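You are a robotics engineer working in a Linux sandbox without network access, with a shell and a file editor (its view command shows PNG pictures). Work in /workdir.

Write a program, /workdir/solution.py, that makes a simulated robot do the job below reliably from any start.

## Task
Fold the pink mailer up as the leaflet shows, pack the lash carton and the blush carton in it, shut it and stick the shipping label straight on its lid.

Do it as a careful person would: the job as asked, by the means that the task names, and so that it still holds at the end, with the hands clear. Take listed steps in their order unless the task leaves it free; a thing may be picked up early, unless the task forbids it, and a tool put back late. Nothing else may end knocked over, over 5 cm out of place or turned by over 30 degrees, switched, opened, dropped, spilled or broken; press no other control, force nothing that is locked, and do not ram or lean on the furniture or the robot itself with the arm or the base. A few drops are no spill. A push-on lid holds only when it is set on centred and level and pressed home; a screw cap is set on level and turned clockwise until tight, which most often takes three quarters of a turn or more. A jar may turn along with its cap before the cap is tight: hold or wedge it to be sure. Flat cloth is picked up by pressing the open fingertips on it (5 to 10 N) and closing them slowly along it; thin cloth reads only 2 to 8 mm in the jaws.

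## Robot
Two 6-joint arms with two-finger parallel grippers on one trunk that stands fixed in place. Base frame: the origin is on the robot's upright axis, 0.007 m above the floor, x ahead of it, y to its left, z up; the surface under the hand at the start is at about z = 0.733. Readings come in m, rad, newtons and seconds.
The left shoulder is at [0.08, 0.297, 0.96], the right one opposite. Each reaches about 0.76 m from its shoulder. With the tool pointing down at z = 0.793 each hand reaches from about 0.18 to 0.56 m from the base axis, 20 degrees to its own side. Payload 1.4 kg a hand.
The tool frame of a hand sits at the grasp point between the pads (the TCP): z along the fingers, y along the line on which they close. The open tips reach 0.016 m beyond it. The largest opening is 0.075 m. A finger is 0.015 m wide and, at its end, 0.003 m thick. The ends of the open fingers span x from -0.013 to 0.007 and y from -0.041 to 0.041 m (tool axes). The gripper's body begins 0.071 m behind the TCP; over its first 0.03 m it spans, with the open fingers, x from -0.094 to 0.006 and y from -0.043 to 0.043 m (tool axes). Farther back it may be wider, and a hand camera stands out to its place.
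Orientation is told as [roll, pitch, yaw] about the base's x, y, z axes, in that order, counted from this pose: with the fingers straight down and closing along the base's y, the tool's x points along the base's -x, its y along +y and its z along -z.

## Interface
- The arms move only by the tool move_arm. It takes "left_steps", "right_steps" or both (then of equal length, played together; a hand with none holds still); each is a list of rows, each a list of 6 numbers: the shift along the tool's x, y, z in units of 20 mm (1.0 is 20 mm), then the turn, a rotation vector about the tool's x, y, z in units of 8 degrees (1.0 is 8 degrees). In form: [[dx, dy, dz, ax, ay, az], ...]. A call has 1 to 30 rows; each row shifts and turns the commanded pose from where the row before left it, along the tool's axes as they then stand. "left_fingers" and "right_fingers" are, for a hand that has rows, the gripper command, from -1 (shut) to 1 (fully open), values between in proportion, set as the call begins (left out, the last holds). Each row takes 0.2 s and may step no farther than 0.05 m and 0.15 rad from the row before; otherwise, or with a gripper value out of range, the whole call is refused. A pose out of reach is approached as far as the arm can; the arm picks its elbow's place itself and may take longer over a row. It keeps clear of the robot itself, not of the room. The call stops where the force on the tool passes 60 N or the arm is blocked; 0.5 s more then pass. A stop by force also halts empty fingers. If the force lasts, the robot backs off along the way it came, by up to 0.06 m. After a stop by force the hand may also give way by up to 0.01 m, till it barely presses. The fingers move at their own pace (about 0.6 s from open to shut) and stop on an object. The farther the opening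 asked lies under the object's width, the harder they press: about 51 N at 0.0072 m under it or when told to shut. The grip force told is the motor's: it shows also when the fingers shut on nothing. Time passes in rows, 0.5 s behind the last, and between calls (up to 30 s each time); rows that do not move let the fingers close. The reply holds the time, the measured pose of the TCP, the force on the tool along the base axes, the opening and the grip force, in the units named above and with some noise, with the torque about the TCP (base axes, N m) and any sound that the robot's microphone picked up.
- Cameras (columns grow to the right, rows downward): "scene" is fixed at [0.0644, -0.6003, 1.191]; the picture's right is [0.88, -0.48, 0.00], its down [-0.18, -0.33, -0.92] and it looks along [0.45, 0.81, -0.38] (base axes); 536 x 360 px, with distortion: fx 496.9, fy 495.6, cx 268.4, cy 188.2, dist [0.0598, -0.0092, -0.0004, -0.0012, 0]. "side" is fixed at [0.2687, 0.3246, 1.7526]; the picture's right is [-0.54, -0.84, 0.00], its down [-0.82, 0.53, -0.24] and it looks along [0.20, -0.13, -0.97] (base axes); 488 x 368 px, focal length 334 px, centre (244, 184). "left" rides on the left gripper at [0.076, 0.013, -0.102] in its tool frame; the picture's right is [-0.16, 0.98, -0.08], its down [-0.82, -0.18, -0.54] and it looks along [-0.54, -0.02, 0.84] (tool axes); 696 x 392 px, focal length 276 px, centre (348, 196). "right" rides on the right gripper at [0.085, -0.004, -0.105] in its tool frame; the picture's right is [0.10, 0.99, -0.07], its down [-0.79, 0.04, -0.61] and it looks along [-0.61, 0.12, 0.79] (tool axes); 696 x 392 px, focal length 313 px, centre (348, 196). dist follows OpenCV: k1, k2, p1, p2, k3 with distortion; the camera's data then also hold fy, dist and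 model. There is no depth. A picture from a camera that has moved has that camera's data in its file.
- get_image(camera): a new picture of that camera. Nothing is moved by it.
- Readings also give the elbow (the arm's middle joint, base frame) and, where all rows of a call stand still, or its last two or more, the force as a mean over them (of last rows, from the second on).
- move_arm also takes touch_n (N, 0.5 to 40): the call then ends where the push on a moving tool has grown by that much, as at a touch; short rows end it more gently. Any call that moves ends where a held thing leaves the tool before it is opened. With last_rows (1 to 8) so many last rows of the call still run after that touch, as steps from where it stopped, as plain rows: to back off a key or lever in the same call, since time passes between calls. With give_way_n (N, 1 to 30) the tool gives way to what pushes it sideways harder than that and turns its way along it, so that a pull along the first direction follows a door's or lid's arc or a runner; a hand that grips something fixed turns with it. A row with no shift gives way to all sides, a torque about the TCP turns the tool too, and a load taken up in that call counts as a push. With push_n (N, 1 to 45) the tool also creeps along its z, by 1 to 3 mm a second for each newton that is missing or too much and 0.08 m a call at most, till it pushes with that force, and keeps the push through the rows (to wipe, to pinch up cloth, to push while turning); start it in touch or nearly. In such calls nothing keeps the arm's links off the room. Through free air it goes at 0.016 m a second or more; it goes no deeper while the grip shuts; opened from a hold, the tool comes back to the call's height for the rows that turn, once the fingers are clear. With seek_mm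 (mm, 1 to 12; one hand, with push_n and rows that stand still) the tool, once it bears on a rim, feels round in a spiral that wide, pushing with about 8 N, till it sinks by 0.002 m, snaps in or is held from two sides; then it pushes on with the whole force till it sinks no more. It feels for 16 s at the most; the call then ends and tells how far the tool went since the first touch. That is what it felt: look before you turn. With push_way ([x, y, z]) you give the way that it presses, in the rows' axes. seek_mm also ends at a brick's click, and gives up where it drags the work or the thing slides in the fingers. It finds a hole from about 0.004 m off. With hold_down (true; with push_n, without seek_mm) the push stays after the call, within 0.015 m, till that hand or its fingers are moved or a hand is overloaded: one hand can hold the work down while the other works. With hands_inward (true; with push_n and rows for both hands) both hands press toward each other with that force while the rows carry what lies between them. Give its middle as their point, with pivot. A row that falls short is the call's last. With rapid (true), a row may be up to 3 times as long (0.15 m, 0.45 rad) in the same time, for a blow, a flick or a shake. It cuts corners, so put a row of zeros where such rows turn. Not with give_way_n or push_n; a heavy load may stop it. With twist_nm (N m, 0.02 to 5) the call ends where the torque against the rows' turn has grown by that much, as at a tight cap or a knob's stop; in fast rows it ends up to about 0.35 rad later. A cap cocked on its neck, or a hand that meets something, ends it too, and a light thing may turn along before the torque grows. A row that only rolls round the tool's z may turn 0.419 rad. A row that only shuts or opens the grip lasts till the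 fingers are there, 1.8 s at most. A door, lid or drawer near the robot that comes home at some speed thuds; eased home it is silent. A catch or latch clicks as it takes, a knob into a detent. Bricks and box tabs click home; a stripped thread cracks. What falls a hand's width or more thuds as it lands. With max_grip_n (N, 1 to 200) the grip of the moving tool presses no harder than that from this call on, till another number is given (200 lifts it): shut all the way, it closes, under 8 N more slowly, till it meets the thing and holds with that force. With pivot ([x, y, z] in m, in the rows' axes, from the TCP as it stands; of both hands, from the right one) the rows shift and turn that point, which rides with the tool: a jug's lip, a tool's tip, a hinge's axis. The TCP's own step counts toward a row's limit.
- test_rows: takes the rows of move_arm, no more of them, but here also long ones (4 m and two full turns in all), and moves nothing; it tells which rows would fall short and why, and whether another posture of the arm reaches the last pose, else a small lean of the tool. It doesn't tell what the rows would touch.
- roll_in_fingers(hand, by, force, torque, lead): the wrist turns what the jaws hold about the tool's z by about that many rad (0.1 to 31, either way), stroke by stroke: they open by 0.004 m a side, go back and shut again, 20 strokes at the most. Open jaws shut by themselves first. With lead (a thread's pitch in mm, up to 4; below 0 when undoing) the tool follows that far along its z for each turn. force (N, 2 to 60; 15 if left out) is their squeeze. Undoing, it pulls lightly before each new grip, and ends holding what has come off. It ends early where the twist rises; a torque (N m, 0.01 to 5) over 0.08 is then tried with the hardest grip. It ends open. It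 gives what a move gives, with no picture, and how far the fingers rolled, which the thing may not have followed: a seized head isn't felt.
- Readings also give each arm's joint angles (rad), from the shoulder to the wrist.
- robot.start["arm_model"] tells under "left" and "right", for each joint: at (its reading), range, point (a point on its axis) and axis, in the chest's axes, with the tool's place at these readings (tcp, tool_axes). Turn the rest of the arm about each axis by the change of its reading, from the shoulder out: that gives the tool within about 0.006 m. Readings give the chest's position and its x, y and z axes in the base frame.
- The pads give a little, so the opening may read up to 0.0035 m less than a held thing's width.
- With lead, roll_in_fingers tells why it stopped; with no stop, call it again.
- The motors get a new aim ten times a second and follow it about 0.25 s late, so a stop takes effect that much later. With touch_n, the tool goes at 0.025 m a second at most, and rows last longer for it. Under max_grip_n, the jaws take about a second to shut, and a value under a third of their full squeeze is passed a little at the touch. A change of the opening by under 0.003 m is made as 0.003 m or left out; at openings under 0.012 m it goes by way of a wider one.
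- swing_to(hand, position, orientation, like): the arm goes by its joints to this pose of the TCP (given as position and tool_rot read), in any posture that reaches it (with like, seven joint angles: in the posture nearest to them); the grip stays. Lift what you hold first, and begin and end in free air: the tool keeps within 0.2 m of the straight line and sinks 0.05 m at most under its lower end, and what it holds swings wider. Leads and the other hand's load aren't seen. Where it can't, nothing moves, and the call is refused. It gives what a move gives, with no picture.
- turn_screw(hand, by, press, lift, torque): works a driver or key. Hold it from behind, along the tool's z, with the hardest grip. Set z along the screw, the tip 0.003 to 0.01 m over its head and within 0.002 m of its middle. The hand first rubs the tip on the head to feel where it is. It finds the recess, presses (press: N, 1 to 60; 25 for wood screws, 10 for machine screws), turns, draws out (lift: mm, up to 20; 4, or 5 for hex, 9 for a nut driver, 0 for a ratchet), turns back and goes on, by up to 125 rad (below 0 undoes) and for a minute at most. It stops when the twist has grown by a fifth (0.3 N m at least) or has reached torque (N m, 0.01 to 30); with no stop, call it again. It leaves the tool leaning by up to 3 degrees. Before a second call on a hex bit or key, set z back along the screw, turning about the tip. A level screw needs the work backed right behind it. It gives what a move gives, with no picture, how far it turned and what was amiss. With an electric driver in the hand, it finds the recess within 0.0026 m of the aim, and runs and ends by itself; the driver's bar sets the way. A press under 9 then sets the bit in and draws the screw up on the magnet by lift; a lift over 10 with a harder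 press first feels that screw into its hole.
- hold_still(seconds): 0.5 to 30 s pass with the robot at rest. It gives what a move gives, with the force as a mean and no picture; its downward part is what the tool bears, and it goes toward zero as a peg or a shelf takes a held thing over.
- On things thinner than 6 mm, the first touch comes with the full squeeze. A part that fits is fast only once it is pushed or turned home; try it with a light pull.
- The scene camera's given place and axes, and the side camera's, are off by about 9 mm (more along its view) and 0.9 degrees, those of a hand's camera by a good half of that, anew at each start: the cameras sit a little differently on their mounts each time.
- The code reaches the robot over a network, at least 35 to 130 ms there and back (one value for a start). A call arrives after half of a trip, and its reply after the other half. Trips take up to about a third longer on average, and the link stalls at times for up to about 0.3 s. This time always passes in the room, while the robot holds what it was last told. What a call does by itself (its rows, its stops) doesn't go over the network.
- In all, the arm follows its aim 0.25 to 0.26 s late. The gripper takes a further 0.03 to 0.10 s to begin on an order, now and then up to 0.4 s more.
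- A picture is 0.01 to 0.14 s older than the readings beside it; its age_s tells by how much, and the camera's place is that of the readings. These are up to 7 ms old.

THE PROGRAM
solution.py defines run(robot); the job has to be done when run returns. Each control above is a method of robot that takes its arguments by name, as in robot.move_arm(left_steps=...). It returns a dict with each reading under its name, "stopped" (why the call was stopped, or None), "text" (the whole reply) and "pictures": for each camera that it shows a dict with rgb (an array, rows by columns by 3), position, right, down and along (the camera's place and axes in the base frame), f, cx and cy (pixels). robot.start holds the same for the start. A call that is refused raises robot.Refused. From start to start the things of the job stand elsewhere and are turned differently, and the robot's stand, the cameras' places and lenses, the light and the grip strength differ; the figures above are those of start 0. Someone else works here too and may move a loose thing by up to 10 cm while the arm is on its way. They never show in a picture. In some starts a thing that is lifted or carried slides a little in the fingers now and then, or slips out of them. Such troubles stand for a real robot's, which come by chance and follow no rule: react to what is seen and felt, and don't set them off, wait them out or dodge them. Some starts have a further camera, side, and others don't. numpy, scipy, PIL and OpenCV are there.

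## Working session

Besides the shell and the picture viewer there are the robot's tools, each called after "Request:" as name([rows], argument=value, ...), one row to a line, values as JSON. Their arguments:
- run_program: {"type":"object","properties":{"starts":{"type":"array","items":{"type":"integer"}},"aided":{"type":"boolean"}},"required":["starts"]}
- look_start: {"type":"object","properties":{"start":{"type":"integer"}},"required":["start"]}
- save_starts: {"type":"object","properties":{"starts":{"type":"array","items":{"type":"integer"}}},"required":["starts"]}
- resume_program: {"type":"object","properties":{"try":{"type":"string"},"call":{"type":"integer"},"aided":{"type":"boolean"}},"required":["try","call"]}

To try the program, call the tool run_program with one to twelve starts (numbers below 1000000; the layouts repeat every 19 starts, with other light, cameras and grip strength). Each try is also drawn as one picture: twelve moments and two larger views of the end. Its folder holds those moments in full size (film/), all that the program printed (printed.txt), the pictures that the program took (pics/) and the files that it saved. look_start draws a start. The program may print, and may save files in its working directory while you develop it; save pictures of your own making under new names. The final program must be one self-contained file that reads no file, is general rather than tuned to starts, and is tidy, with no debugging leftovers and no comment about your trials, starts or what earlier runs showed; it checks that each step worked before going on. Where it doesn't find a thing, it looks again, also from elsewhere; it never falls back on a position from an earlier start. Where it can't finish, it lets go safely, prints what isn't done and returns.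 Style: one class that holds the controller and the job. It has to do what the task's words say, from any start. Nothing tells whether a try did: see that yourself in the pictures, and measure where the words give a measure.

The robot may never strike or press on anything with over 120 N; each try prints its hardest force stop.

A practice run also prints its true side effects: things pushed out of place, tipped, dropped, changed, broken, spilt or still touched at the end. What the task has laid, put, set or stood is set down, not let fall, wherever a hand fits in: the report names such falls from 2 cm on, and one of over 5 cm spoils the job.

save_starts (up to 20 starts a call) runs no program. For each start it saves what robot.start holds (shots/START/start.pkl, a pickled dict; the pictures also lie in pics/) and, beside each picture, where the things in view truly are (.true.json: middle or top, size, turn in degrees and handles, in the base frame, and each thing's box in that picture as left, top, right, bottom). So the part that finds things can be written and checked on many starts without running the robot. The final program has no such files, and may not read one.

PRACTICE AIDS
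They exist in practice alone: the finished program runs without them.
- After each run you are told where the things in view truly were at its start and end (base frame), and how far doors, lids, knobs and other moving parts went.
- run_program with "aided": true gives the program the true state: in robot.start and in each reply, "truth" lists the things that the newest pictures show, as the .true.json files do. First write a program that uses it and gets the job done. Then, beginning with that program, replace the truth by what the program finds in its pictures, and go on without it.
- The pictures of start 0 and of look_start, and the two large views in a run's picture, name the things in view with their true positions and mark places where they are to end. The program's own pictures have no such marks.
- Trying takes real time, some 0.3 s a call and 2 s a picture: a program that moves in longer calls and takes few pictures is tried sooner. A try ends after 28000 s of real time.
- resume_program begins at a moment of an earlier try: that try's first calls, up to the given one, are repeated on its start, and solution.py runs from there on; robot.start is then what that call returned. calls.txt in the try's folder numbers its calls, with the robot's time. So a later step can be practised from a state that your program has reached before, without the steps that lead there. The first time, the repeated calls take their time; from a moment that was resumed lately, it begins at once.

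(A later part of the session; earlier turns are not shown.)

```bash
cd /workdir && sed -i 's/self.by_edge("left", -95, way \* 82), 52)/self.by_edge("left", -95, way * 82, 0.2 * (way > 0)), 52)/' src/e_fold.py; ./build.sh dev/e10.py dev/chain.py; python3 rep.py front
```

```text
[3 42.6] V True l[-135 81 38] F[-9 -6 2] w0.0 box[ 0 0 -0] -0 fw=77 lbe=42 lfe=17 | R.tip>floor:17 L.tip>table:22 L.tip>left_back_ear:7
[5 46.4] under l[-108 90 26] F[-3 7 -1] w30.1 box[ 0 0 -0] -0 fw=77 lbe=38 lfe=17 | R.tip>floor:17 L.tip>left_back_ear:5 L.fing>left_back_ear:2
[6 47.3] grip l[-114 90 19] F[ 1 -6 1] w2.5 box[ 0 0 -0] -0 fw=77 lbe=42 lfe=17 | R.tip>floor:17 L.tip>left_back_ear:16 L.fing>left_back_ear:18
[7 49.6] 50 l[-114 66 38] F[1 5 0] w2.5 box[-0 0 -0] -0 bw=48 fw=77 lbe=43 lfe=17 | R.tip>floor:19 L.tip>left_back_ear:16 L.fing>left_back_ear:18 L.cam>table:30
[8 50.9] 22 l[-115 81 30] F[ 1 -3 -0] w2.5 box[-0 0 -0] -0 bw=21 fw=77 lbe=42 lfe=17 | R.tip>floor:17 L.tip>left_back_ear:8 L.fing>left_back_ear:7
[10 52.2] seen | R.tip>floor:17 L.fing>left_back_ear:1 L.tip>left_back_ear:1
[11 56.1] hold r[16 2 6] F[ 1 -1 28] w0.0 box[ -7 -11 -0] -6 bw=16 fw=69 lbe=17 lfe=17 rfe=-3 | R.tip>floor:25 R.cam>right_front_ear:5
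[12 58.0] in l[-101 185 24] F[ 0 -6 1] w40.0 box[ -7 -11 -0] -6 bw=16 fw=69 lbe=17 lfe=17 rfe=-3 | R.tip>floor:25 R.cam>right_front_ear:2
[13 59.5] 28 l[-82 171 65] F[-3 1 -3] w40.2 box[-6 -9 -0] -7 bw=30 fw=70 lbe=17 lfe=17 llw=6 rfe=-3 | R.tip>floor:30 R.cam>right_front_ear:3 L.fing>left_wing:3 L.fin>left_wing:5
[14 62.2] 96 l[-93 32 114] F[-6 6 -1] w40.2 box[-6 -9 -0] -7 bw=91 fw=70 lbe=17 lfe=17 llw=17 l=5 rfe=-3 | R.tip>floor:28 R.cam>right_front_ear:2 L.fin>left_wing:16 L.fing>left_wing:6 L.tip>left_wing:4
[15 64.5] 50 l[-73 133 110] F[-0 -3 0] w40.1 box[-6 -9 -0] -7 bw=55 fw=70 lbe=17 lfe=17 llw=10 rfe=-3 | R.tip>floor:26 R.cam>right_front_ear:2 L.tip>left_wing:1 L.fing>left_wing:1 L.fin>left_wing:24
[16 69.4] hold r[199 -22 6] F[-0 -1 31] w0.0 box[ -2 -24 3] -5 tilt1 bw=48 fw=77 lbe=17 lfe=17 llw=8 | R.tip>floor:24 R.cam>right_front_ear:2 L.fin>left_wing:1 R.tip>right_inner:8
[17 71.7] 100 l[-86 23 122] F[-5 4 2] w40.2 box[ -2 -24 2] -5 tilt1 bw=87 fw=77 lbe=17 lfe=17 llw=11 l=7 | L.fin>left_wing:22 R.tip>right_inner:17 L.fing>left_wing:4
[18 74.0] 145 l[-81 -40 83] F[-4 3 14] w39.4 box[ -2 -25 -0] -5 bw=129 fw=88 lbe=5 lfe=15 llw=7 l=6 | L.fing>left_wing:4 L.fin>left_wing:9 R.tip>right_inner:16 L.fin>left_front_ear:11
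[22 83.4] seen | L.fin>left_front_ear:12 L.fing>left_wing:2 R.tip>right_inner:15 L.fin>left_wing:5 L.tip>lid:1 L.tip>left_wing:1 L.fing>lid:1
took 5 s
```

```bash
cd /workdir && cat > t11.py <<'E'
from des import *
def J(B): j=MailerJob.__new__(MailerJob); j.box=B; return j
Bs=[BX(435,40,0),BX(445,130,8),BX(445,60,14)]
search('right',Bs,[(-20,10,35),(-10,0,10),(22,30,38),(25,40,55,70),(180,-160,-140,-120,-100)],lambda B:[J(B).behind_lid(a) for a in (20,60,96)],[{'back':a,'front':80} for a in (85,95)],top=5)
E
python3 t11.py
```

```text
other [array([ 23., 226.,  47.]), array([ 21., 217.,  47.]), array([ 29., 203.,  47.])]
(-20, -10, 38, 55, -100) arm,reach,body,table,card [ 84.  62. 104.  38.   9.]
(10, -10, 38, 55, -100) arm,reach,body,table,card [ 54.  51. 104.  38.   9.]
(35, -10, 38, 55, -100) arm,reach,body,table,card [ 30.  42. 104.  38.   9.]
(10, 0, 38, 70, -100) arm,reach,body,table,card [ 34.  41. 108.  32.   8.]
(-20, 0, 38, 70, -100) arm,reach,body,table,card [ 63.  53. 108.  32.   8.]
```

View /workdir/v/rep.png

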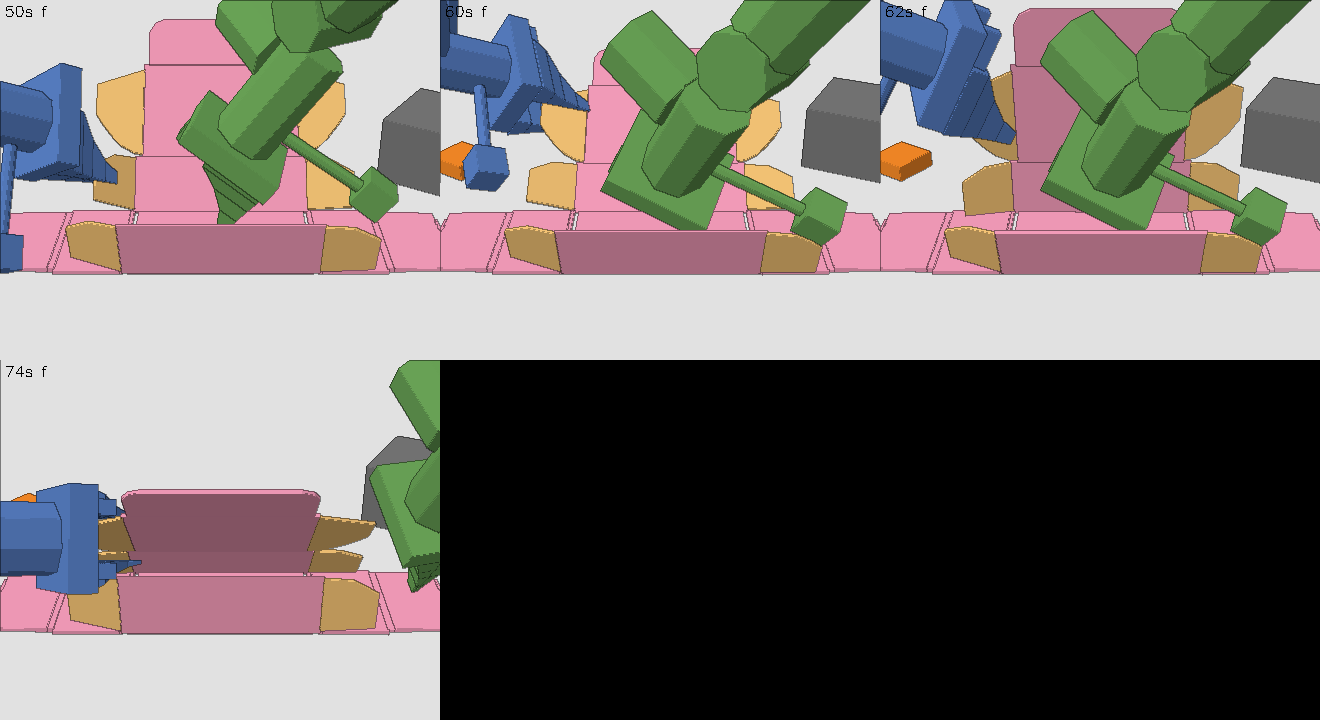

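```bash
cd /workdir && cat src/a_head.py
```

```text
"""Folds a roll-end mailer with two arms, packs two cartons in it, shuts it and labels it.

Lengths are in mm, forces in N and angles in rad unless a name or comment says degrees.
A pose is a 4x4 matrix. The mailer's frame lies on the table under the middle of its floor,
with x toward a side wall, y toward the lid and z up.
"""
import cv2
import numpy as np
from scipy import ndimage
from scipy.optimize import least_squares
from scipy.spatial.transform import Rotation

DEG = np.pi / 180
SIDE = {"left": 1, "right": -1}
OTHER = {"left": "right", "right": "left"}

# The arm: each joint's axis, the link behind it, its range and its stiffness in N mm / rad.
AXES = (2, 1, 1, 1, 0, 2)
LINKS = np.array([[20, 0, 0], [0, 0, 264], [245, 0, 60], [0, 0, -74], [0, 0, 0], [-44, 0, -166.3]])
LOW = np.array([-2.58, -1.536, -1.536, -3.107, -1.536, -2.059])
HIGH = np.array([2.58, 2.059, 1.483, -0.035, 1.536, 2.059])
STIFFNESS = np.array([80, 80, 80, 28, 11, 10.5]) * 1e3
DOWN = np.diag([-1.0, 1.0, -1.0])
TIP = np.array([0.0, 0.0, 16.0])
BASE = np.eye(4)

# The arm's shape as rows of balls: the frame that carries a row, its first and last ball (x, y, z, radius), its count.
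SHAPE = [(frame, np.linspace(first, last, count)) for frame, first, last, count in (
    (6, (0, 0, 10, 6), (-8, 0, -50, 16), 5), (6, (-12, 0, -4, 6), (-79, 0, -55, 10), 5),
    (6, (-85, -35, -67, 11), (-85, 35, -67, 11), 4), (6, (-5, -35, -67, 11), (-5, 35, -67, 11), 4),
    (6, (-45, -33, -67, 13), (-45, 33, -67, 13), 3), (6, (-44, 0, -100, 30), (-44, 0, -166, 33), 4),
    (6, (92, 0, -115, 20), (92, 0, -115, 20), 1), (6, (65, 0, -112, 8), (0, 0, -108, 8), 4),
    (3, (20, 0, -74, 34), (64, 0, -74, 36), 3), (3, (0, -20, 0, 33), (0, 20, 0, 33), 2),
    (2, (0, 0, 40, 45), (205, 0, 60, 35), 6))]

# Poses of the left hand for calibrating on the blank: x, y, height over the table, roll, pitch, yaw.
SURVEY = ((280, 170, 200, 0, 6, -20), (330, 200, 130, -30, 0, -10), (400, 230, 140, 0, -20, -80),
          (470, 230, 130, 15, 15, -105), (370, 230, 160, -5, 5, -65), (400, 150, 140, -20, -25, 10),
          (300, 160, 130, -10, 18, 25))

# The mailer's die cut.
CARD = 2.7
HALF_OUTLINE = np.array([
    (12, -119.5), (95, -119.5), (95, -117.5), (123, -115.5), (147, -101.5), (147, -62.5), (144, -58),
    (161.3, -58), (161.3, -53.6), (168, -53.6), (229, -51.3), (229, -40), (231.5, -38), (231.5, -20),
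    (229, -18), (229, 18), (231.5, 20), (231.5, 38), (229, 40), (229, 51.3), (168, 53.6), (161.3, 53.6),
    (161.3, 58), (144, 58), (147, 62.5), (147, 101.5), (123, 115.5), (95, 117.5), (91, 119.4), (87.2, 122),
    (98, 124.5), (110, 131.5), (121, 142.5), (131, 155), (140.3, 170), (140.3, 205), (87.2, 222.5),
    (87.2, 229.2), (82, 229.2), (82, 266), (80.5, 273.7), (76.1, 280.1), (69.7, 284.5), (62, 286)])
OUTLINE = np.r_[HALF_OUTLINE, HALF_OUTLINE[::-1] * [-1, 1], [(-9, -113), (-4, -109), (4, -109), (9, -113)]]

# Its panels: the one it hangs on, the way from there, how far out its crease lies, and its corners on the blank.
PANELS = {
    "floor": (None, (0, 0), 0, [(-98.2, -56.5), (98.2, -56.5), (98.2, 56.5), (-98.2, 56.5)]),
    "front": ("floor", (0, -1), 56.5, [(95, -56.5), (-95, -56.5), (-95, -119.4), (95, -119.4)]),
    "back": ("floor", (0, 1), 56.5, [(-95, 56.5), (95, 56.5), (95, 119.4), (-95, 119.4)]),
    "lid": ("back", (0, 1), 119.4, [(-87.2, 119.4), (87.2, 119.4), (87.2, 229.2), (-87.2, 229.2)]),
    "tuck": ("lid", (0, 1), 229.2, [(-82, 229.2), (82, 229.2), (82, 270), (76, 281), (66, 286),
                                    (-66, 286), (-76, 281), (-82, 270)]),
    **{f"{side} {name}": (parent.format(side), (-sign, 0), crease, [(-sign * x, y) for x, y in corners])
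       for side, sign in SIDE.items() for name, parent, crease, corners in (
           ("front ear", "front", 95, [(95, -59.5), (95, -117.5), (123, -115.5), (147, -101.5), (147, -62.5)]),
           ("back ear", "back", 95, [(95, 59.5), (95, 117.5), (123, 115.5), (147, 101.5), (147, 62.5)]),
           ("outer", "floor", 98.2, [(98.2, -58), (98.2, 58), (161.3, 58), (161.3, -58)]),
           ("top", "{} outer", 161.3, [(161.3, -53.6), (161.3, 53.6), (168, 53.6), (168, -53.6)]),
           ("inner", "{} top", 168, [(168, -53.6), (168, 53.6), (229, 51.3), (229, -51.3)]),
           ("wing", "lid", 87.2, [(87.2, 222.5), (87.2, 122), (98, 124.5), (110, 131.5), (121, 142.5),
                                  (131, 155), (140.3, 170), (140.3, 205)]))}}


def turn(axis, angle):
    """Rotation matrix about the x, y or z axis (0, 1, 2)."""
    c, s = np.cos(angle), np.sin(angle)
    i, j = (axis + 1) % 3, (axis + 2) % 3
    rot = np.eye(3)
    rot[i, i], rot[i, j], rot[j, i], rot[j, j] = c, -s, s, c
    return rot


def from_rotvec(vec):
    return cv2.Rodrigues(np.array(vec, float))[0]


def to_rotvec(rot):
    return Rotation.from_matrix(rot).as_rotvec()


def pose(place=(0, 0, 0), rot=None):
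    out = np.eye(4)
    out[:3, 3] = place
    if rot is not None:
        out[:3, :3] = rot
    return out


def nudge(six):
    """The small pose given by a shift and a rotation vector."""
    return pose(six[:3], from_rotvec(six[3:]))


def level_pose(x, y, z, yaw):
    return pose((x, y, z), turn(2, yaw))


def yaw_of(frame):
    return np.arctan2(frame[1, 0], frame[0, 0])


def invert(frame):
    return pose(-frame[:3, :3].T @ frame[:3, 3], frame[:3, :3].T)


def carry(frame, points):
    return np.asarray(points, float) @ frame[:3, :3].T + frame[:3, 3]


def between(a, b, share):
    spin = to_rotvec(a[:3, :3].T @ b[:3, :3])
    return pose(a[:3, 3] + share * (b[:3, 3] - a[:3, 3]), a[:3, :3] @ from_rotvec(share * spin))


def unit(vec):
    vec = np.asarray(vec, float)
    return vec / (np.linalg.norm(vec, axis=-1, keepdims=True) + 1e-12)


def wrap(angle, period=2 * np.pi):
    return (angle + period / 2) % period - period / 2


def hand_rot(roll, pitch, yaw):
    """A hand's orientation from angles in degrees, counted from fingers down and closing along y."""
    return turn(2, yaw * DEG) @ turn(1, pitch * DEG) @ turn(0, roll * DEG) @ DOWN


def slant(lean, heading):
    """The direction that leans from straight down toward a heading, both in degrees."""
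    return turn(2, heading * DEG) @ [np.sin(lean * DEG), 0, -np.cos(lean * DEG)]


def aimed(along, camera):
    """A hand's orientation from the way its fingers point and the side on which its camera stands."""
    along = unit(along)
    closing = unit(np.cross(along, camera))
    return np.array([np.cross(closing, along), closing, along]).T


def spot(frame, place, rot, push=(0, 0, 0)):
    """A point of a path, given in a frame: the fingertips' pose and the force with which they push."""
    return frame @ pose(place, rot), frame[:3, :3] @ np.asarray(push, float)


def folded(angles):
    """For each panel, the pose that takes it from the flat blank to where the creases' angles (degrees) put it."""
    frames = {"floor": BASE}
    for name, (parent, way, crease, _) in PANELS.items():
        if parent:
            rot = from_rotvec(np.array([way[1], -way[0], 0]) * angles.get(name, 0) * DEG)
            hinge = np.array([way[0] * crease, way[1] * crease, CARD / 2])
            frames[name] = frames[parent] @ pose(hinge - rot @ hinge, rot)
    return frames


def arm_frames(hand, joints):
    """The frames at the six joints, each turned by its joint, and then the tool's."""
    place, rot, frames = np.array([60.0, 300 * SIDE[hand], 960]), np.eye(3), []
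    for axis, angle, link in zip(AXES, joints, LINKS):
        rot = rot @ turn(axis, angle)
        frames.append(pose(place, rot))
        place = place + rot @ link
    return frames + [pose(place, rot @ DOWN)]


def arm_joints(hand, tool):
    """The joint angles for a tool pose, and how far they are from their limits (below 0: out of reach)."""
    rot = tool[:3, :3] @ DOWN
    wrist = tool[:3, 3] - rot @ LINKS[5] - [60, 300 * SIDE[hand], 960]
    yaw = np.arctan2(wrist[1], wrist[0])
    rest = turn(2, -yaw) @ rot
    pitch = np.arctan2(rest[0, 2], rest[2, 2])
    out, up = np.hypot(wrist[0], wrist[1]) - 20 + 74 * np.sin(pitch), wrist[2] + 74 * np.cos(pitch)
    span, upper, fore = np.hypot(out, up), 264, np.hypot(245, 60)
    shoulder = np.arctan2(out, up) - np.arccos(np.clip((upper**2 + span**2 - fore**2) / (2 * upper * span), -1, 1))
    elbow = np.arccos(np.clip((span**2 - upper**2 - fore**2) / (2 * upper * fore), -1, 1)) - np.arctan2(245, 60)
    joints = np.array([yaw, shoulder, elbow, pitch - shoulder - elbow,
                       -np.arcsin(np.clip(rest[1, 2], -1, 1)), np.arctan2(rest[1, 0], rest[1, 1])])
    return joints, min((joints - LOW).min(), (HIGH - joints).min(), (upper + fore - span) / 100)


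def arm_balls(frames):
    """Balls (x, y, z, radius) that fill the hand and the forearm."""
    return np.concatenate([np.c_[carry(frames[index], row[:, :3]), row[:, 3]] for index, row in SHAPE])


def ball_gap(some, others):
    return (np.linalg.norm(some[:, None, :3] - others[:, :3], axis=2) - some[:, None, 3] - others[:, 3]).min()


def block_gap(balls, frame, half):
    """How far the nearest of the balls is from a block, given by its middle's frame and half its size."""
    beyond = np.abs(carry(invert(frame), balls[:, :3])) - half
    return (np.linalg.norm(np.maximum(beyond, 0), axis=1) + np.minimum(beyond.max(1), 0) - balls[:, 3]).min()


def body_gap(frames):
    """How far the hand is from where the robot's own guard stops it in front of the shoulders."""
    guard = np.c_[carry(frames[6], [(-32, 0, -67), (82, 0, -120), (-44, 0, -185)]), [93, 45, 45]]
    upper_arm = np.c_[np.linspace(frames[0][:3, 3] - [0, 0, 60], frames[2][:3, 3], 8), np.full(8, 30)]
    return min(block_gap(guard, pose((0, 0, 829)), (138, 440, 21)), ball_gap(guard[:2], upper_arm))


def joint_torques(frames, point, force):
    """The torque about each joint of a force that acts at a point of the hand."""
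    places = np.array([f[:3, 3] for f in frames[:6]])
    axes = np.array([f[:3, axis] for f, axis in zip(frames, AXES)])
    return np.cross(axes, point - places) @ force


def true_tool(hand, joints, errors):
    """The tool's pose, given the joints' zero errors (6), the give of elbow and wrist (3) and a shift (3)."""
    frames = arm_frames(hand, joints)
    sag = joint_torques(frames, carry(frames[6], (-44, 0, -105)), np.array([0, 0, -0.011]))
    tool = arm_frames(hand, joints + errors[:6] + np.r_[0, 0, errors[6:9] * (sag[2:5] - [2.5, 0, 0]), 0])[6]
    tool[:3, 3] += errors[9:12]
    return tool


def camera_pose(picture):
    u, _, v = np.linalg.svd(np.array([picture["right"], picture["down"], picture["along"]]).T)
    return pose(1000 * np.asarray(picture["position"]), u @ v)


def project(view, points, eye=None):
    """Pixels (column, row) and depths of points in a view."""
    local = carry(invert(view["eye"] if eye is None else eye), points)
    depth = np.maximum(local[..., 2], 1)
    u, v = local[..., 0] / depth, local[..., 1] / depth
    if view.get("dist") is not None:
        k1, k2, p1, p2, k3 = view["dist"]
        r = np.minimum(u * u + v * v, 1)
        gain = 1 + r * (k1 + r * (k2 + r * k3))
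        u, v = u * gain + 2 * p1 * u * v + p2 * (r + 2 * u * u), v * gain + p1 * (r + 2 * v * v) + 2 * p2 * u * v
    pixels = np.stack([view["f"] * u + view["cx"] - 0.5, view.get("fy", view["f"]) * v + view["cy"] - 0.5], -1)
    return pixels, local[..., 2]


def in_view(view, pixels, depth, border=3):
    rows, cols = view["rgb"].shape[:2]
    return (depth > 15) & (pixels >= border).all(-1) & (pixels < [cols - 1 - border, rows - 1 - border]).all(-1)


def sample(image, pixels):
    """Interpolated values of an image at a 2-d array of pixels."""
    pixels = np.clip(pixels, -1e4, 1e4).astype(np.float32)
    return cv2.remap(image, pixels[..., 0], pixels[..., 1], cv2.INTER_LINEAR, borderMode=cv2.BORDER_REPLICATE)


def along_edges(corners, step, shortest=8):
    """Points spread along a closed polygon's longer edges, and the edges' directions there."""
    points, ways = [], []
    for a, b in zip(corners, np.roll(corners, -1, 0)):
        length = np.linalg.norm(b - a)
        if length >= shortest:
            count = max(1, int(length / step))
            points += [a + (b - a) * (i + 0.5) / count for i in range(count)]
            ways += [(b - a) / length] * count
    return np.array(points), np.array(ways)


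def log_pink(rgb):
    """How pink each pixel is; neither brightness nor a colour cast changes the differences."""
    return np.log(cv2.GaussianBlur(rgb.astype(np.float32), (0, 0), 0.7) + 12) @ np.float32([1, -2, 1])


def strongest_step(image, usable, pixels, normals, reach):
    """Where the image falls most steeply along each normal: offsets in pixels and heights of the steps."""
    offsets = np.arange(-reach - 3, reach + 3.01, 0.5)
    lines = pixels[:, None] + offsets[None, :, None] * normals[:, None]
    values, good = sample(image, lines), sample(usable.astype(np.float32), lines) > 0.5
    fall = 0.65 * (values[:, 4:-8] - values[:, 8:-4] + values[:, 5:-7] - values[:, 7:-5])
    index = np.arange(len(fall))
    best = (fall * (good[:, 12:] & good[:, :-12])).argmax(1).clip(1, fall.shape[1] - 2)
    before, peak, after = (fall[index, best + i] for i in (-1, 0, 1))
    fine = ((before - after) / (before + after - 2 * peak - 1e-9) / 4).clip(-0.5, 0.5)
    return offsets[6:-6][best] + fine, peak * (good[index, best] & good[index, best + 12])
```

```bash
cd /workdir && cat src/b_core.py src/c_calib.py
```

```text
class MailerJob:
    """The controller of both arms and the job that they do."""

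    def __init__(self, robot):
        self.robot = robot
        self.reading = robot.start
        self.aim = {hand: self.read_tool(hand) for hand in SIDE}
        self.errors = {hand: np.zeros(12) for hand in SIDE}
        self.trim = {hand: np.zeros(6) for hand in SIDE}
        self.goal = {hand: (self.aim[hand] @ pose(TIP), np.zeros(3)) for hand in SIDE}
        pictures = robot.start["pictures"]
        self.mount = {hand: invert(self.aim[hand]) @ camera_pose(pictures[hand]) for hand in SIDE}
        self.fixed_eye = {name: camera_pose(pictures[name]) for name in pictures if name not in SIDE}
        self.table = 740.0
        self.box = None
        self.heard = []

    # ---------------------------------------------------------------- readings

    def read_tool(self, hand):
        rot = Rotation.from_euler("xyz", self.reading[hand + "_tool_rot"]).as_matrix() @ DOWN
        return pose(1000 * np.asarray(self.reading[hand + "_position"]), rot)

    def read_joints(self, hand):
        return arm_joints(hand, self.read_tool(hand))[0]

    def tool(self, hand):
        return true_tool(hand, self.read_joints(hand), self.errors[hand])

    def tip(self, hand):
        """The pose of the point midway between the fingertips."""
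        return self.tool(hand) @ pose(TIP)

    def opening(self, hand):
        return 1000 * self.reading[hand + "_gripper_width"]

    def force(self, hand):
        return np.asarray(self.reading[hand + "_wrist_force"], float)

    def look(self, camera):
        view = dict(self.robot.get_image(camera=camera)["pictures"][camera], name=camera)
        if camera in SIDE:
            view.update(joints=self.read_joints(camera), eye=self.tool(camera) @ self.mount[camera])
        else:
            view.update(eye=self.fixed_eye[camera])
        return view

    # ---------------------------------------------------------------- motion

    def motor_joints(self, hand, tip):
        """The joint readings at which the fingertips truly have this pose."""
        wanted = tip @ pose(-TIP)
        target = arm_joints(hand, wanted)[0]
        joints = target
        for _ in range(2):
            joints = joints + target - arm_joints(hand, true_tool(hand, joints, self.errors[hand]))[0]
        return joints

    def command(self, hand, tip, push):
        """The tool pose to ask for, so that the soft arm has its fingertips at tip while they push with push."""
        joints = self.motor_joints(hand, tip)
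        joints = joints + self.trim[hand] + joint_torques(arm_frames(hand, joints), tip[:3, 3], push) / STIFFNESS
        if arm_joints(hand, tip @ pose(-TIP))[1] < -0.05:
            raise RuntimeError(f"the {hand} hand can't reach {tip[:3, 3].round()}")
        return arm_frames(hand, np.clip(joints, LOW + 0.04, HIGH - 0.04))[6]

    def move(self, fingers=None, speed=150, squeeze=None, **paths):
        """Takes the hands together through lists of (fingertip pose, push), at most at speed in mm/s."""
        stops = {hand: [] for hand in paths}
        for index in range(max(map(len, paths.values()))):
            goals = {hand: path[min(index, len(path) - 1)] for hand, path in paths.items()}
            count = 1
            for hand, (tip, push) in goals.items():
                step = invert(self.goal[hand][0]) @ tip
                count = max(count, np.linalg.norm(step[:3, 3]) / (0.2 * speed),
                            np.linalg.norm(to_rotvec(step[:3, :3])) / 0.125,
                            np.linalg.norm(push - self.goal[hand][1]) / 6)
            count = int(np.ceil(count))
            for hand, (tip, push) in goals.items():
                start, load = self.goal[hand]
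                stops[hand] += [self.command(hand, between(start, tip, i / count), load + (push - load) * i / count)
                                for i in range(1, count + 1)]
                self.goal[hand] = (tip, np.asarray(push, float))
        options = {hand + "_fingers": width / 37.5 - 1 for hand, width in (fingers or {}).items()}
        self.send(stops, options if squeeze is None else dict(options, max_grip_n=squeeze))

    def send(self, stops, options):
        """Turns commanded tool poses into rows and plays them."""
        rows = {hand: [] for hand in stops}
        for aims in zip(*stops.values()):
            steps = [invert(self.aim[hand]) @ aim for hand, aim in zip(stops, aims)]
            count = int(max(max(np.linalg.norm(s[:3, 3]) / 48, np.linalg.norm(to_rotvec(s[:3, :3])) / 0.147)
                            for s in steps)) + 1
            for hand, aim, step in zip(stops, aims, steps):
                spin = to_rotvec(step[:3, :3]) / count
                rows[hand] += [np.r_[from_rotvec(-i * spin) @ step[:3, 3] / count / 20, spin / (8 * DEG)].tolist()
                               for i in range(count)]
                self.aim[hand] = aim
        for first in range(0, len(rows[hand]), 30):
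            self.note(self.robot.move_arm(**{h + "_steps": r[first:first + 30] for h, r in rows.items()}, **options))
            if self.reading["stopped"] or "out of reach" in self.reading["text"]:
                for hand in stops:
                    self.aim[hand], self.goal[hand] = self.read_tool(hand), (self.tip(hand), np.zeros(3))
                    self.trim[hand] = np.zeros(6)
                raise RuntimeError(f"a move fell short ({self.reading['stopped'] or 'out of reach'})")

    def note(self, reply):
        self.reading = reply
        self.heard += [line for line in reply["text"].splitlines() if "click" in line or "thud" in line]

    def settle(self, *hands, within=1.0):
        """In free air, corrects the commands for what friction and weight keep the hands from their goals."""
        for _ in range(3):
            off = [h for h in hands if np.linalg.norm(self.tip(h)[:3, 3] - self.goal[h][0][:3, 3]) > within]
            if not off:
                break
            for hand in off:
                miss = self.motor_joints(hand, self.goal[hand][0]) - self.read_joints(hand)
                self.trim[hand] = np.clip(self.trim[hand] + 0.8 * miss, -0.04, 0.04)
            self.move(**{hand: [self.goal[hand]] for hand in off})

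    # ---------------------------------------------------------------- finding the blank, calibrating on it

    def top_view(self, view, image, height, scale=5):
        """An image laid out on a level plane: rows run along base x from 0, columns along y from -800."""
        x, y = np.mgrid[0:1000:scale, -800:800:scale]
        pixels, depth = project(view, np.stack([x, y, np.full(x.shape, height)], -1))
        return sample(image, pixels), in_view(view, pixels, depth)

    def spot_blank(self, view):
        """The pose at which the flat blank's shape best fits a view, and the contrast of that fit."""
        pink, seen = self.top_view(view, log_pink(view["rgb"]), self.table)
        seen &= self.top_view(view, view["rgb"].max(2), self.table)[0] > 90
        if not seen.any():
            return np.eye(4), 0.0
        pink = (np.clip(pink - np.percentile(pink[seen], 30), 0, 0.4) - 0.17) * seen
        best = (-np.inf, None, None)
        for yaw in np.arange(0, 360, 4) * DEG:
            inside = np.zeros((141, 141), np.uint8)
            corners = OUTLINE @ turn(2, yaw)[:2, :2].T / 5 + 70
            cv2.fillPoly(inside, [np.int32(corners[:, ::-1] * 16)], 1, shift=4)
            shape = 1.5 * inside - 0.5 * cv2.dilate(inside, np.ones((9, 9), np.uint8))
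            score = cv2.filter2D(np.float32(pink), -1, np.float32(shape), borderType=cv2.BORDER_CONSTANT)
            if score.max() > best[0]:
                best = (score.max(), np.unravel_index(score.argmax(), score.shape), yaw)
        score, (row, col), yaw = best
        return level_pose(5 * row, 5 * col - 800, self.table, yaw), score / inside.sum()

    def trace_blank(self, view, blank, reaches=(30, 18, 10, 6, 4, 3)):
        """Follows the flat blank's outline in a view.

        Gives the camera's pose in the blank's frame, with a matrix that weighs small changes of it, or None.
        """
        points, ways = along_edges(np.c_[OUTLINE, np.full(len(OUTLINE), CARD)], 4)
        start, shift = invert(blank) @ view["eye"], np.zeros(6)
        scale = np.array([1, 1, 1, 0.004, 0.004, 0.004])
        pink, lit = log_pink(view["rgb"]), view["rgb"].max(2) > 80
        for reach in reaches:
            eye = start @ nudge(shift * scale)
            pixels, depth = project(view, points, eye)
            normals = unit(project(view, points + ways, eye)[0] - pixels)[:, ::-1] * [-1, 1]
            offset, height = strongest_step(pink, lit, pixels, normals, reach)
            found = in_view(view, pixels, depth) & (height > 0.12)
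            if found.sum() < 90:
                return None
            targets, across = (pixels + offset[:, None] * normals)[found], normals[found]

            def misfit(x):
                moved = project(view, points[found], start @ nudge(x * scale))[0]
                return np.r_[((moved - targets) * across).sum(1) / max(0.5, reach / 6), x / 30]

            fit = least_squares(misfit, shift, loss="cauchy", max_nfev=15)
            shift = fit.x
            if reach == 6:
                bench = np.median(sample(view["rgb"], (targets + 5 * across)[None])[0], 0)
                pink = cv2.GaussianBlur(np.float32(view["rgb"] @ ([1, -2, 1] / bench)), (0, 0), 0.7)
        if (np.abs(fit.fun) < 1.5).sum() < max(90, 0.65 * found.sum()):
            return None
        spread = np.linalg.inv(fit.jac.T @ fit.jac) * 9 + np.eye(6) * 0.5
        return start @ nudge(shift * scale), np.linalg.cholesky(np.linalg.inv(spread)).T / scale

    def finger_ends(self, hand, views):
        """The open fingers' ends: their places in the tool's frame and their pixels in the hand's camera."""
        light = np.max([view["rgb"].mean(2) for view in views], 0).astype(np.float32)
        ends, pixels = [], []
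        for side in (-1, 1):
            end = np.array([6.3, side * (self.opening(hand) / 2 + 1.4), 15.5])
            guess, root = project(views[0], [end, end - [6, 0, 20]], self.mount[hand])[0]
            ahead = unit(guess - root)
            u, v = np.mgrid[-45:30:0.25, -35:35:0.25]
            patch = guess + u[..., None] * ahead + v[..., None] * ahead[::-1] * [-1, 1]
            values = sample(light, patch)
            labels, count = ndimage.label(values < (np.percentile(values, 1) + np.median(values)) / 2)
            if count:
                finger = labels == 1 + np.argmax(np.bincount(labels.ravel())[1:])
                far = u[finger].max()
                ends.append(end)
                pixels.append(guess + far * ahead + v[finger & (u > far - 2)].mean() * ahead[::-1] * [-1, 1])
        return np.array(ends), np.array(pixels)

    def solve_arms(self, sights, fingers):
        """Fits both arms' errors, the hand cameras' mounts and the blank's pose to the traced views."""
        prior = np.r_[np.array([0.6, 0.8, 0.8, 2, 1, 3, 0.2, 0.5, 0.5]) * DEG, 2, 2, 2, 4, 4, 4, [0.5 * DEG] * 3]
        usual = np.r_[np.zeros(6), np.array([0.1, 0.7, 0.7]) * DEG, np.zeros(9)]
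        start = self.box

        def unpack(x):
            arms = {hand: usual + prior * part for hand, part in zip(SIDE, x[4:].reshape(2, -1))}
            return start @ level_pose(*x[:3], x[3] / 200), arms

        def misfit(x):
            blank, arms = unpack(x)
            out = [x[4:]]
            for hand, values in arms.items():
                mount = self.mount[hand] @ nudge(values[12:])
                for view, (eye, weights) in sights[hand]:
                    gap = invert(blank @ eye) @ true_tool(hand, view["joints"], values[:12]) @ mount
                    out.append(weights @ np.r_[gap[:3, 3], to_rotvec(gap[:3, :3])])
                ends, pixels = fingers[hand]
                out.append((project(view, ends, mount)[0] - pixels).ravel() / 0.5)
            return np.concatenate(out)

        fit = least_squares(misfit, np.zeros(40), max_nfev=6)
        fit = least_squares(misfit, fit.x, loss="soft_l1", f_scale=2, max_nfev=8)
        self.box, arms = unpack(fit.x)
        self.table = self.box[2, 3]
        for hand, values in arms.items():
            self.errors[hand], self.mount[hand] = values[:12], self.mount[hand] @ nudge(values[12:])
            joints = arm_joints(hand, self.aim[hand])[0] - self.trim[hand]
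            self.goal[hand] = (true_tool(hand, joints, self.errors[hand]) @ pose(TIP), np.zeros(3))
        return fit

    def hover(self, hand, x, y, height, roll=0, pitch=0, yaw=0, middle=0.0):
        """A path point over the table, given for the left hand and mirrored about y = middle for the right."""
        side = SIDE[hand]
        return spot(BASE, (x, middle + side * y, self.table + height), hand_rot(side * roll, pitch, side * yaw))

    def calibrate(self):
        """Looks at the flat blank from several poses of each hand and calibrates arms and cameras on it."""
        blank, contrast = self.spot_blank(self.look("scene"))
        middle = np.clip(blank[1, 3], -100, 130) if contrast > 0.1 else 0.0
        views, sights = {hand: [] for hand in SIDE}, {hand: [] for hand in SIDE}
        for sideways in (middle, middle - 80 * np.sign(middle + 0.1)):
            for place in SURVEY:
                self.move(fingers={hand: 75 for hand in SIDE}, speed=220,
                          **{hand: [self.hover(hand, *place, middle=sideways)] for hand in SIDE})
                for hand in SIDE:
                    view = self.look(hand)
                    views[hand].append(view)
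                    blank, contrast = self.spot_blank(view)
                    traced = self.trace_blank(view, blank) if contrast > 0.07 else None
                    if traced:
                        sights[hand].append((view, traced))
            guesses = np.array([view["eye"] @ invert(eye) for hand in SIDE for view, (eye, _) in sights[hand]])
            if len(guesses):
                ends = guesses[:, :3] @ [0, 250, 0, 1]
                typical = guesses[np.linalg.norm(ends[:, None] - ends, axis=2).sum(1).argmin()]
                self.box = level_pose(*typical[:3, 3], yaw_of(typical))
                for hand in SIDE:
                    sights[hand] = [(view, traced) for view, traced in sights[hand] if np.linalg.norm(
                        (self.box @ traced[0] - view["eye"])[:3, 3]) < 60]
            if min(map(len, sights.values())) >= 5:
                break
        else:
            raise RuntimeError("the flat mailer was not found")
        self.fit = self.solve_arms(sights, {hand: self.finger_ends(hand, views[hand]) for hand in SIDE})
        self.sights = [len(s) for s in sights.values()]
```

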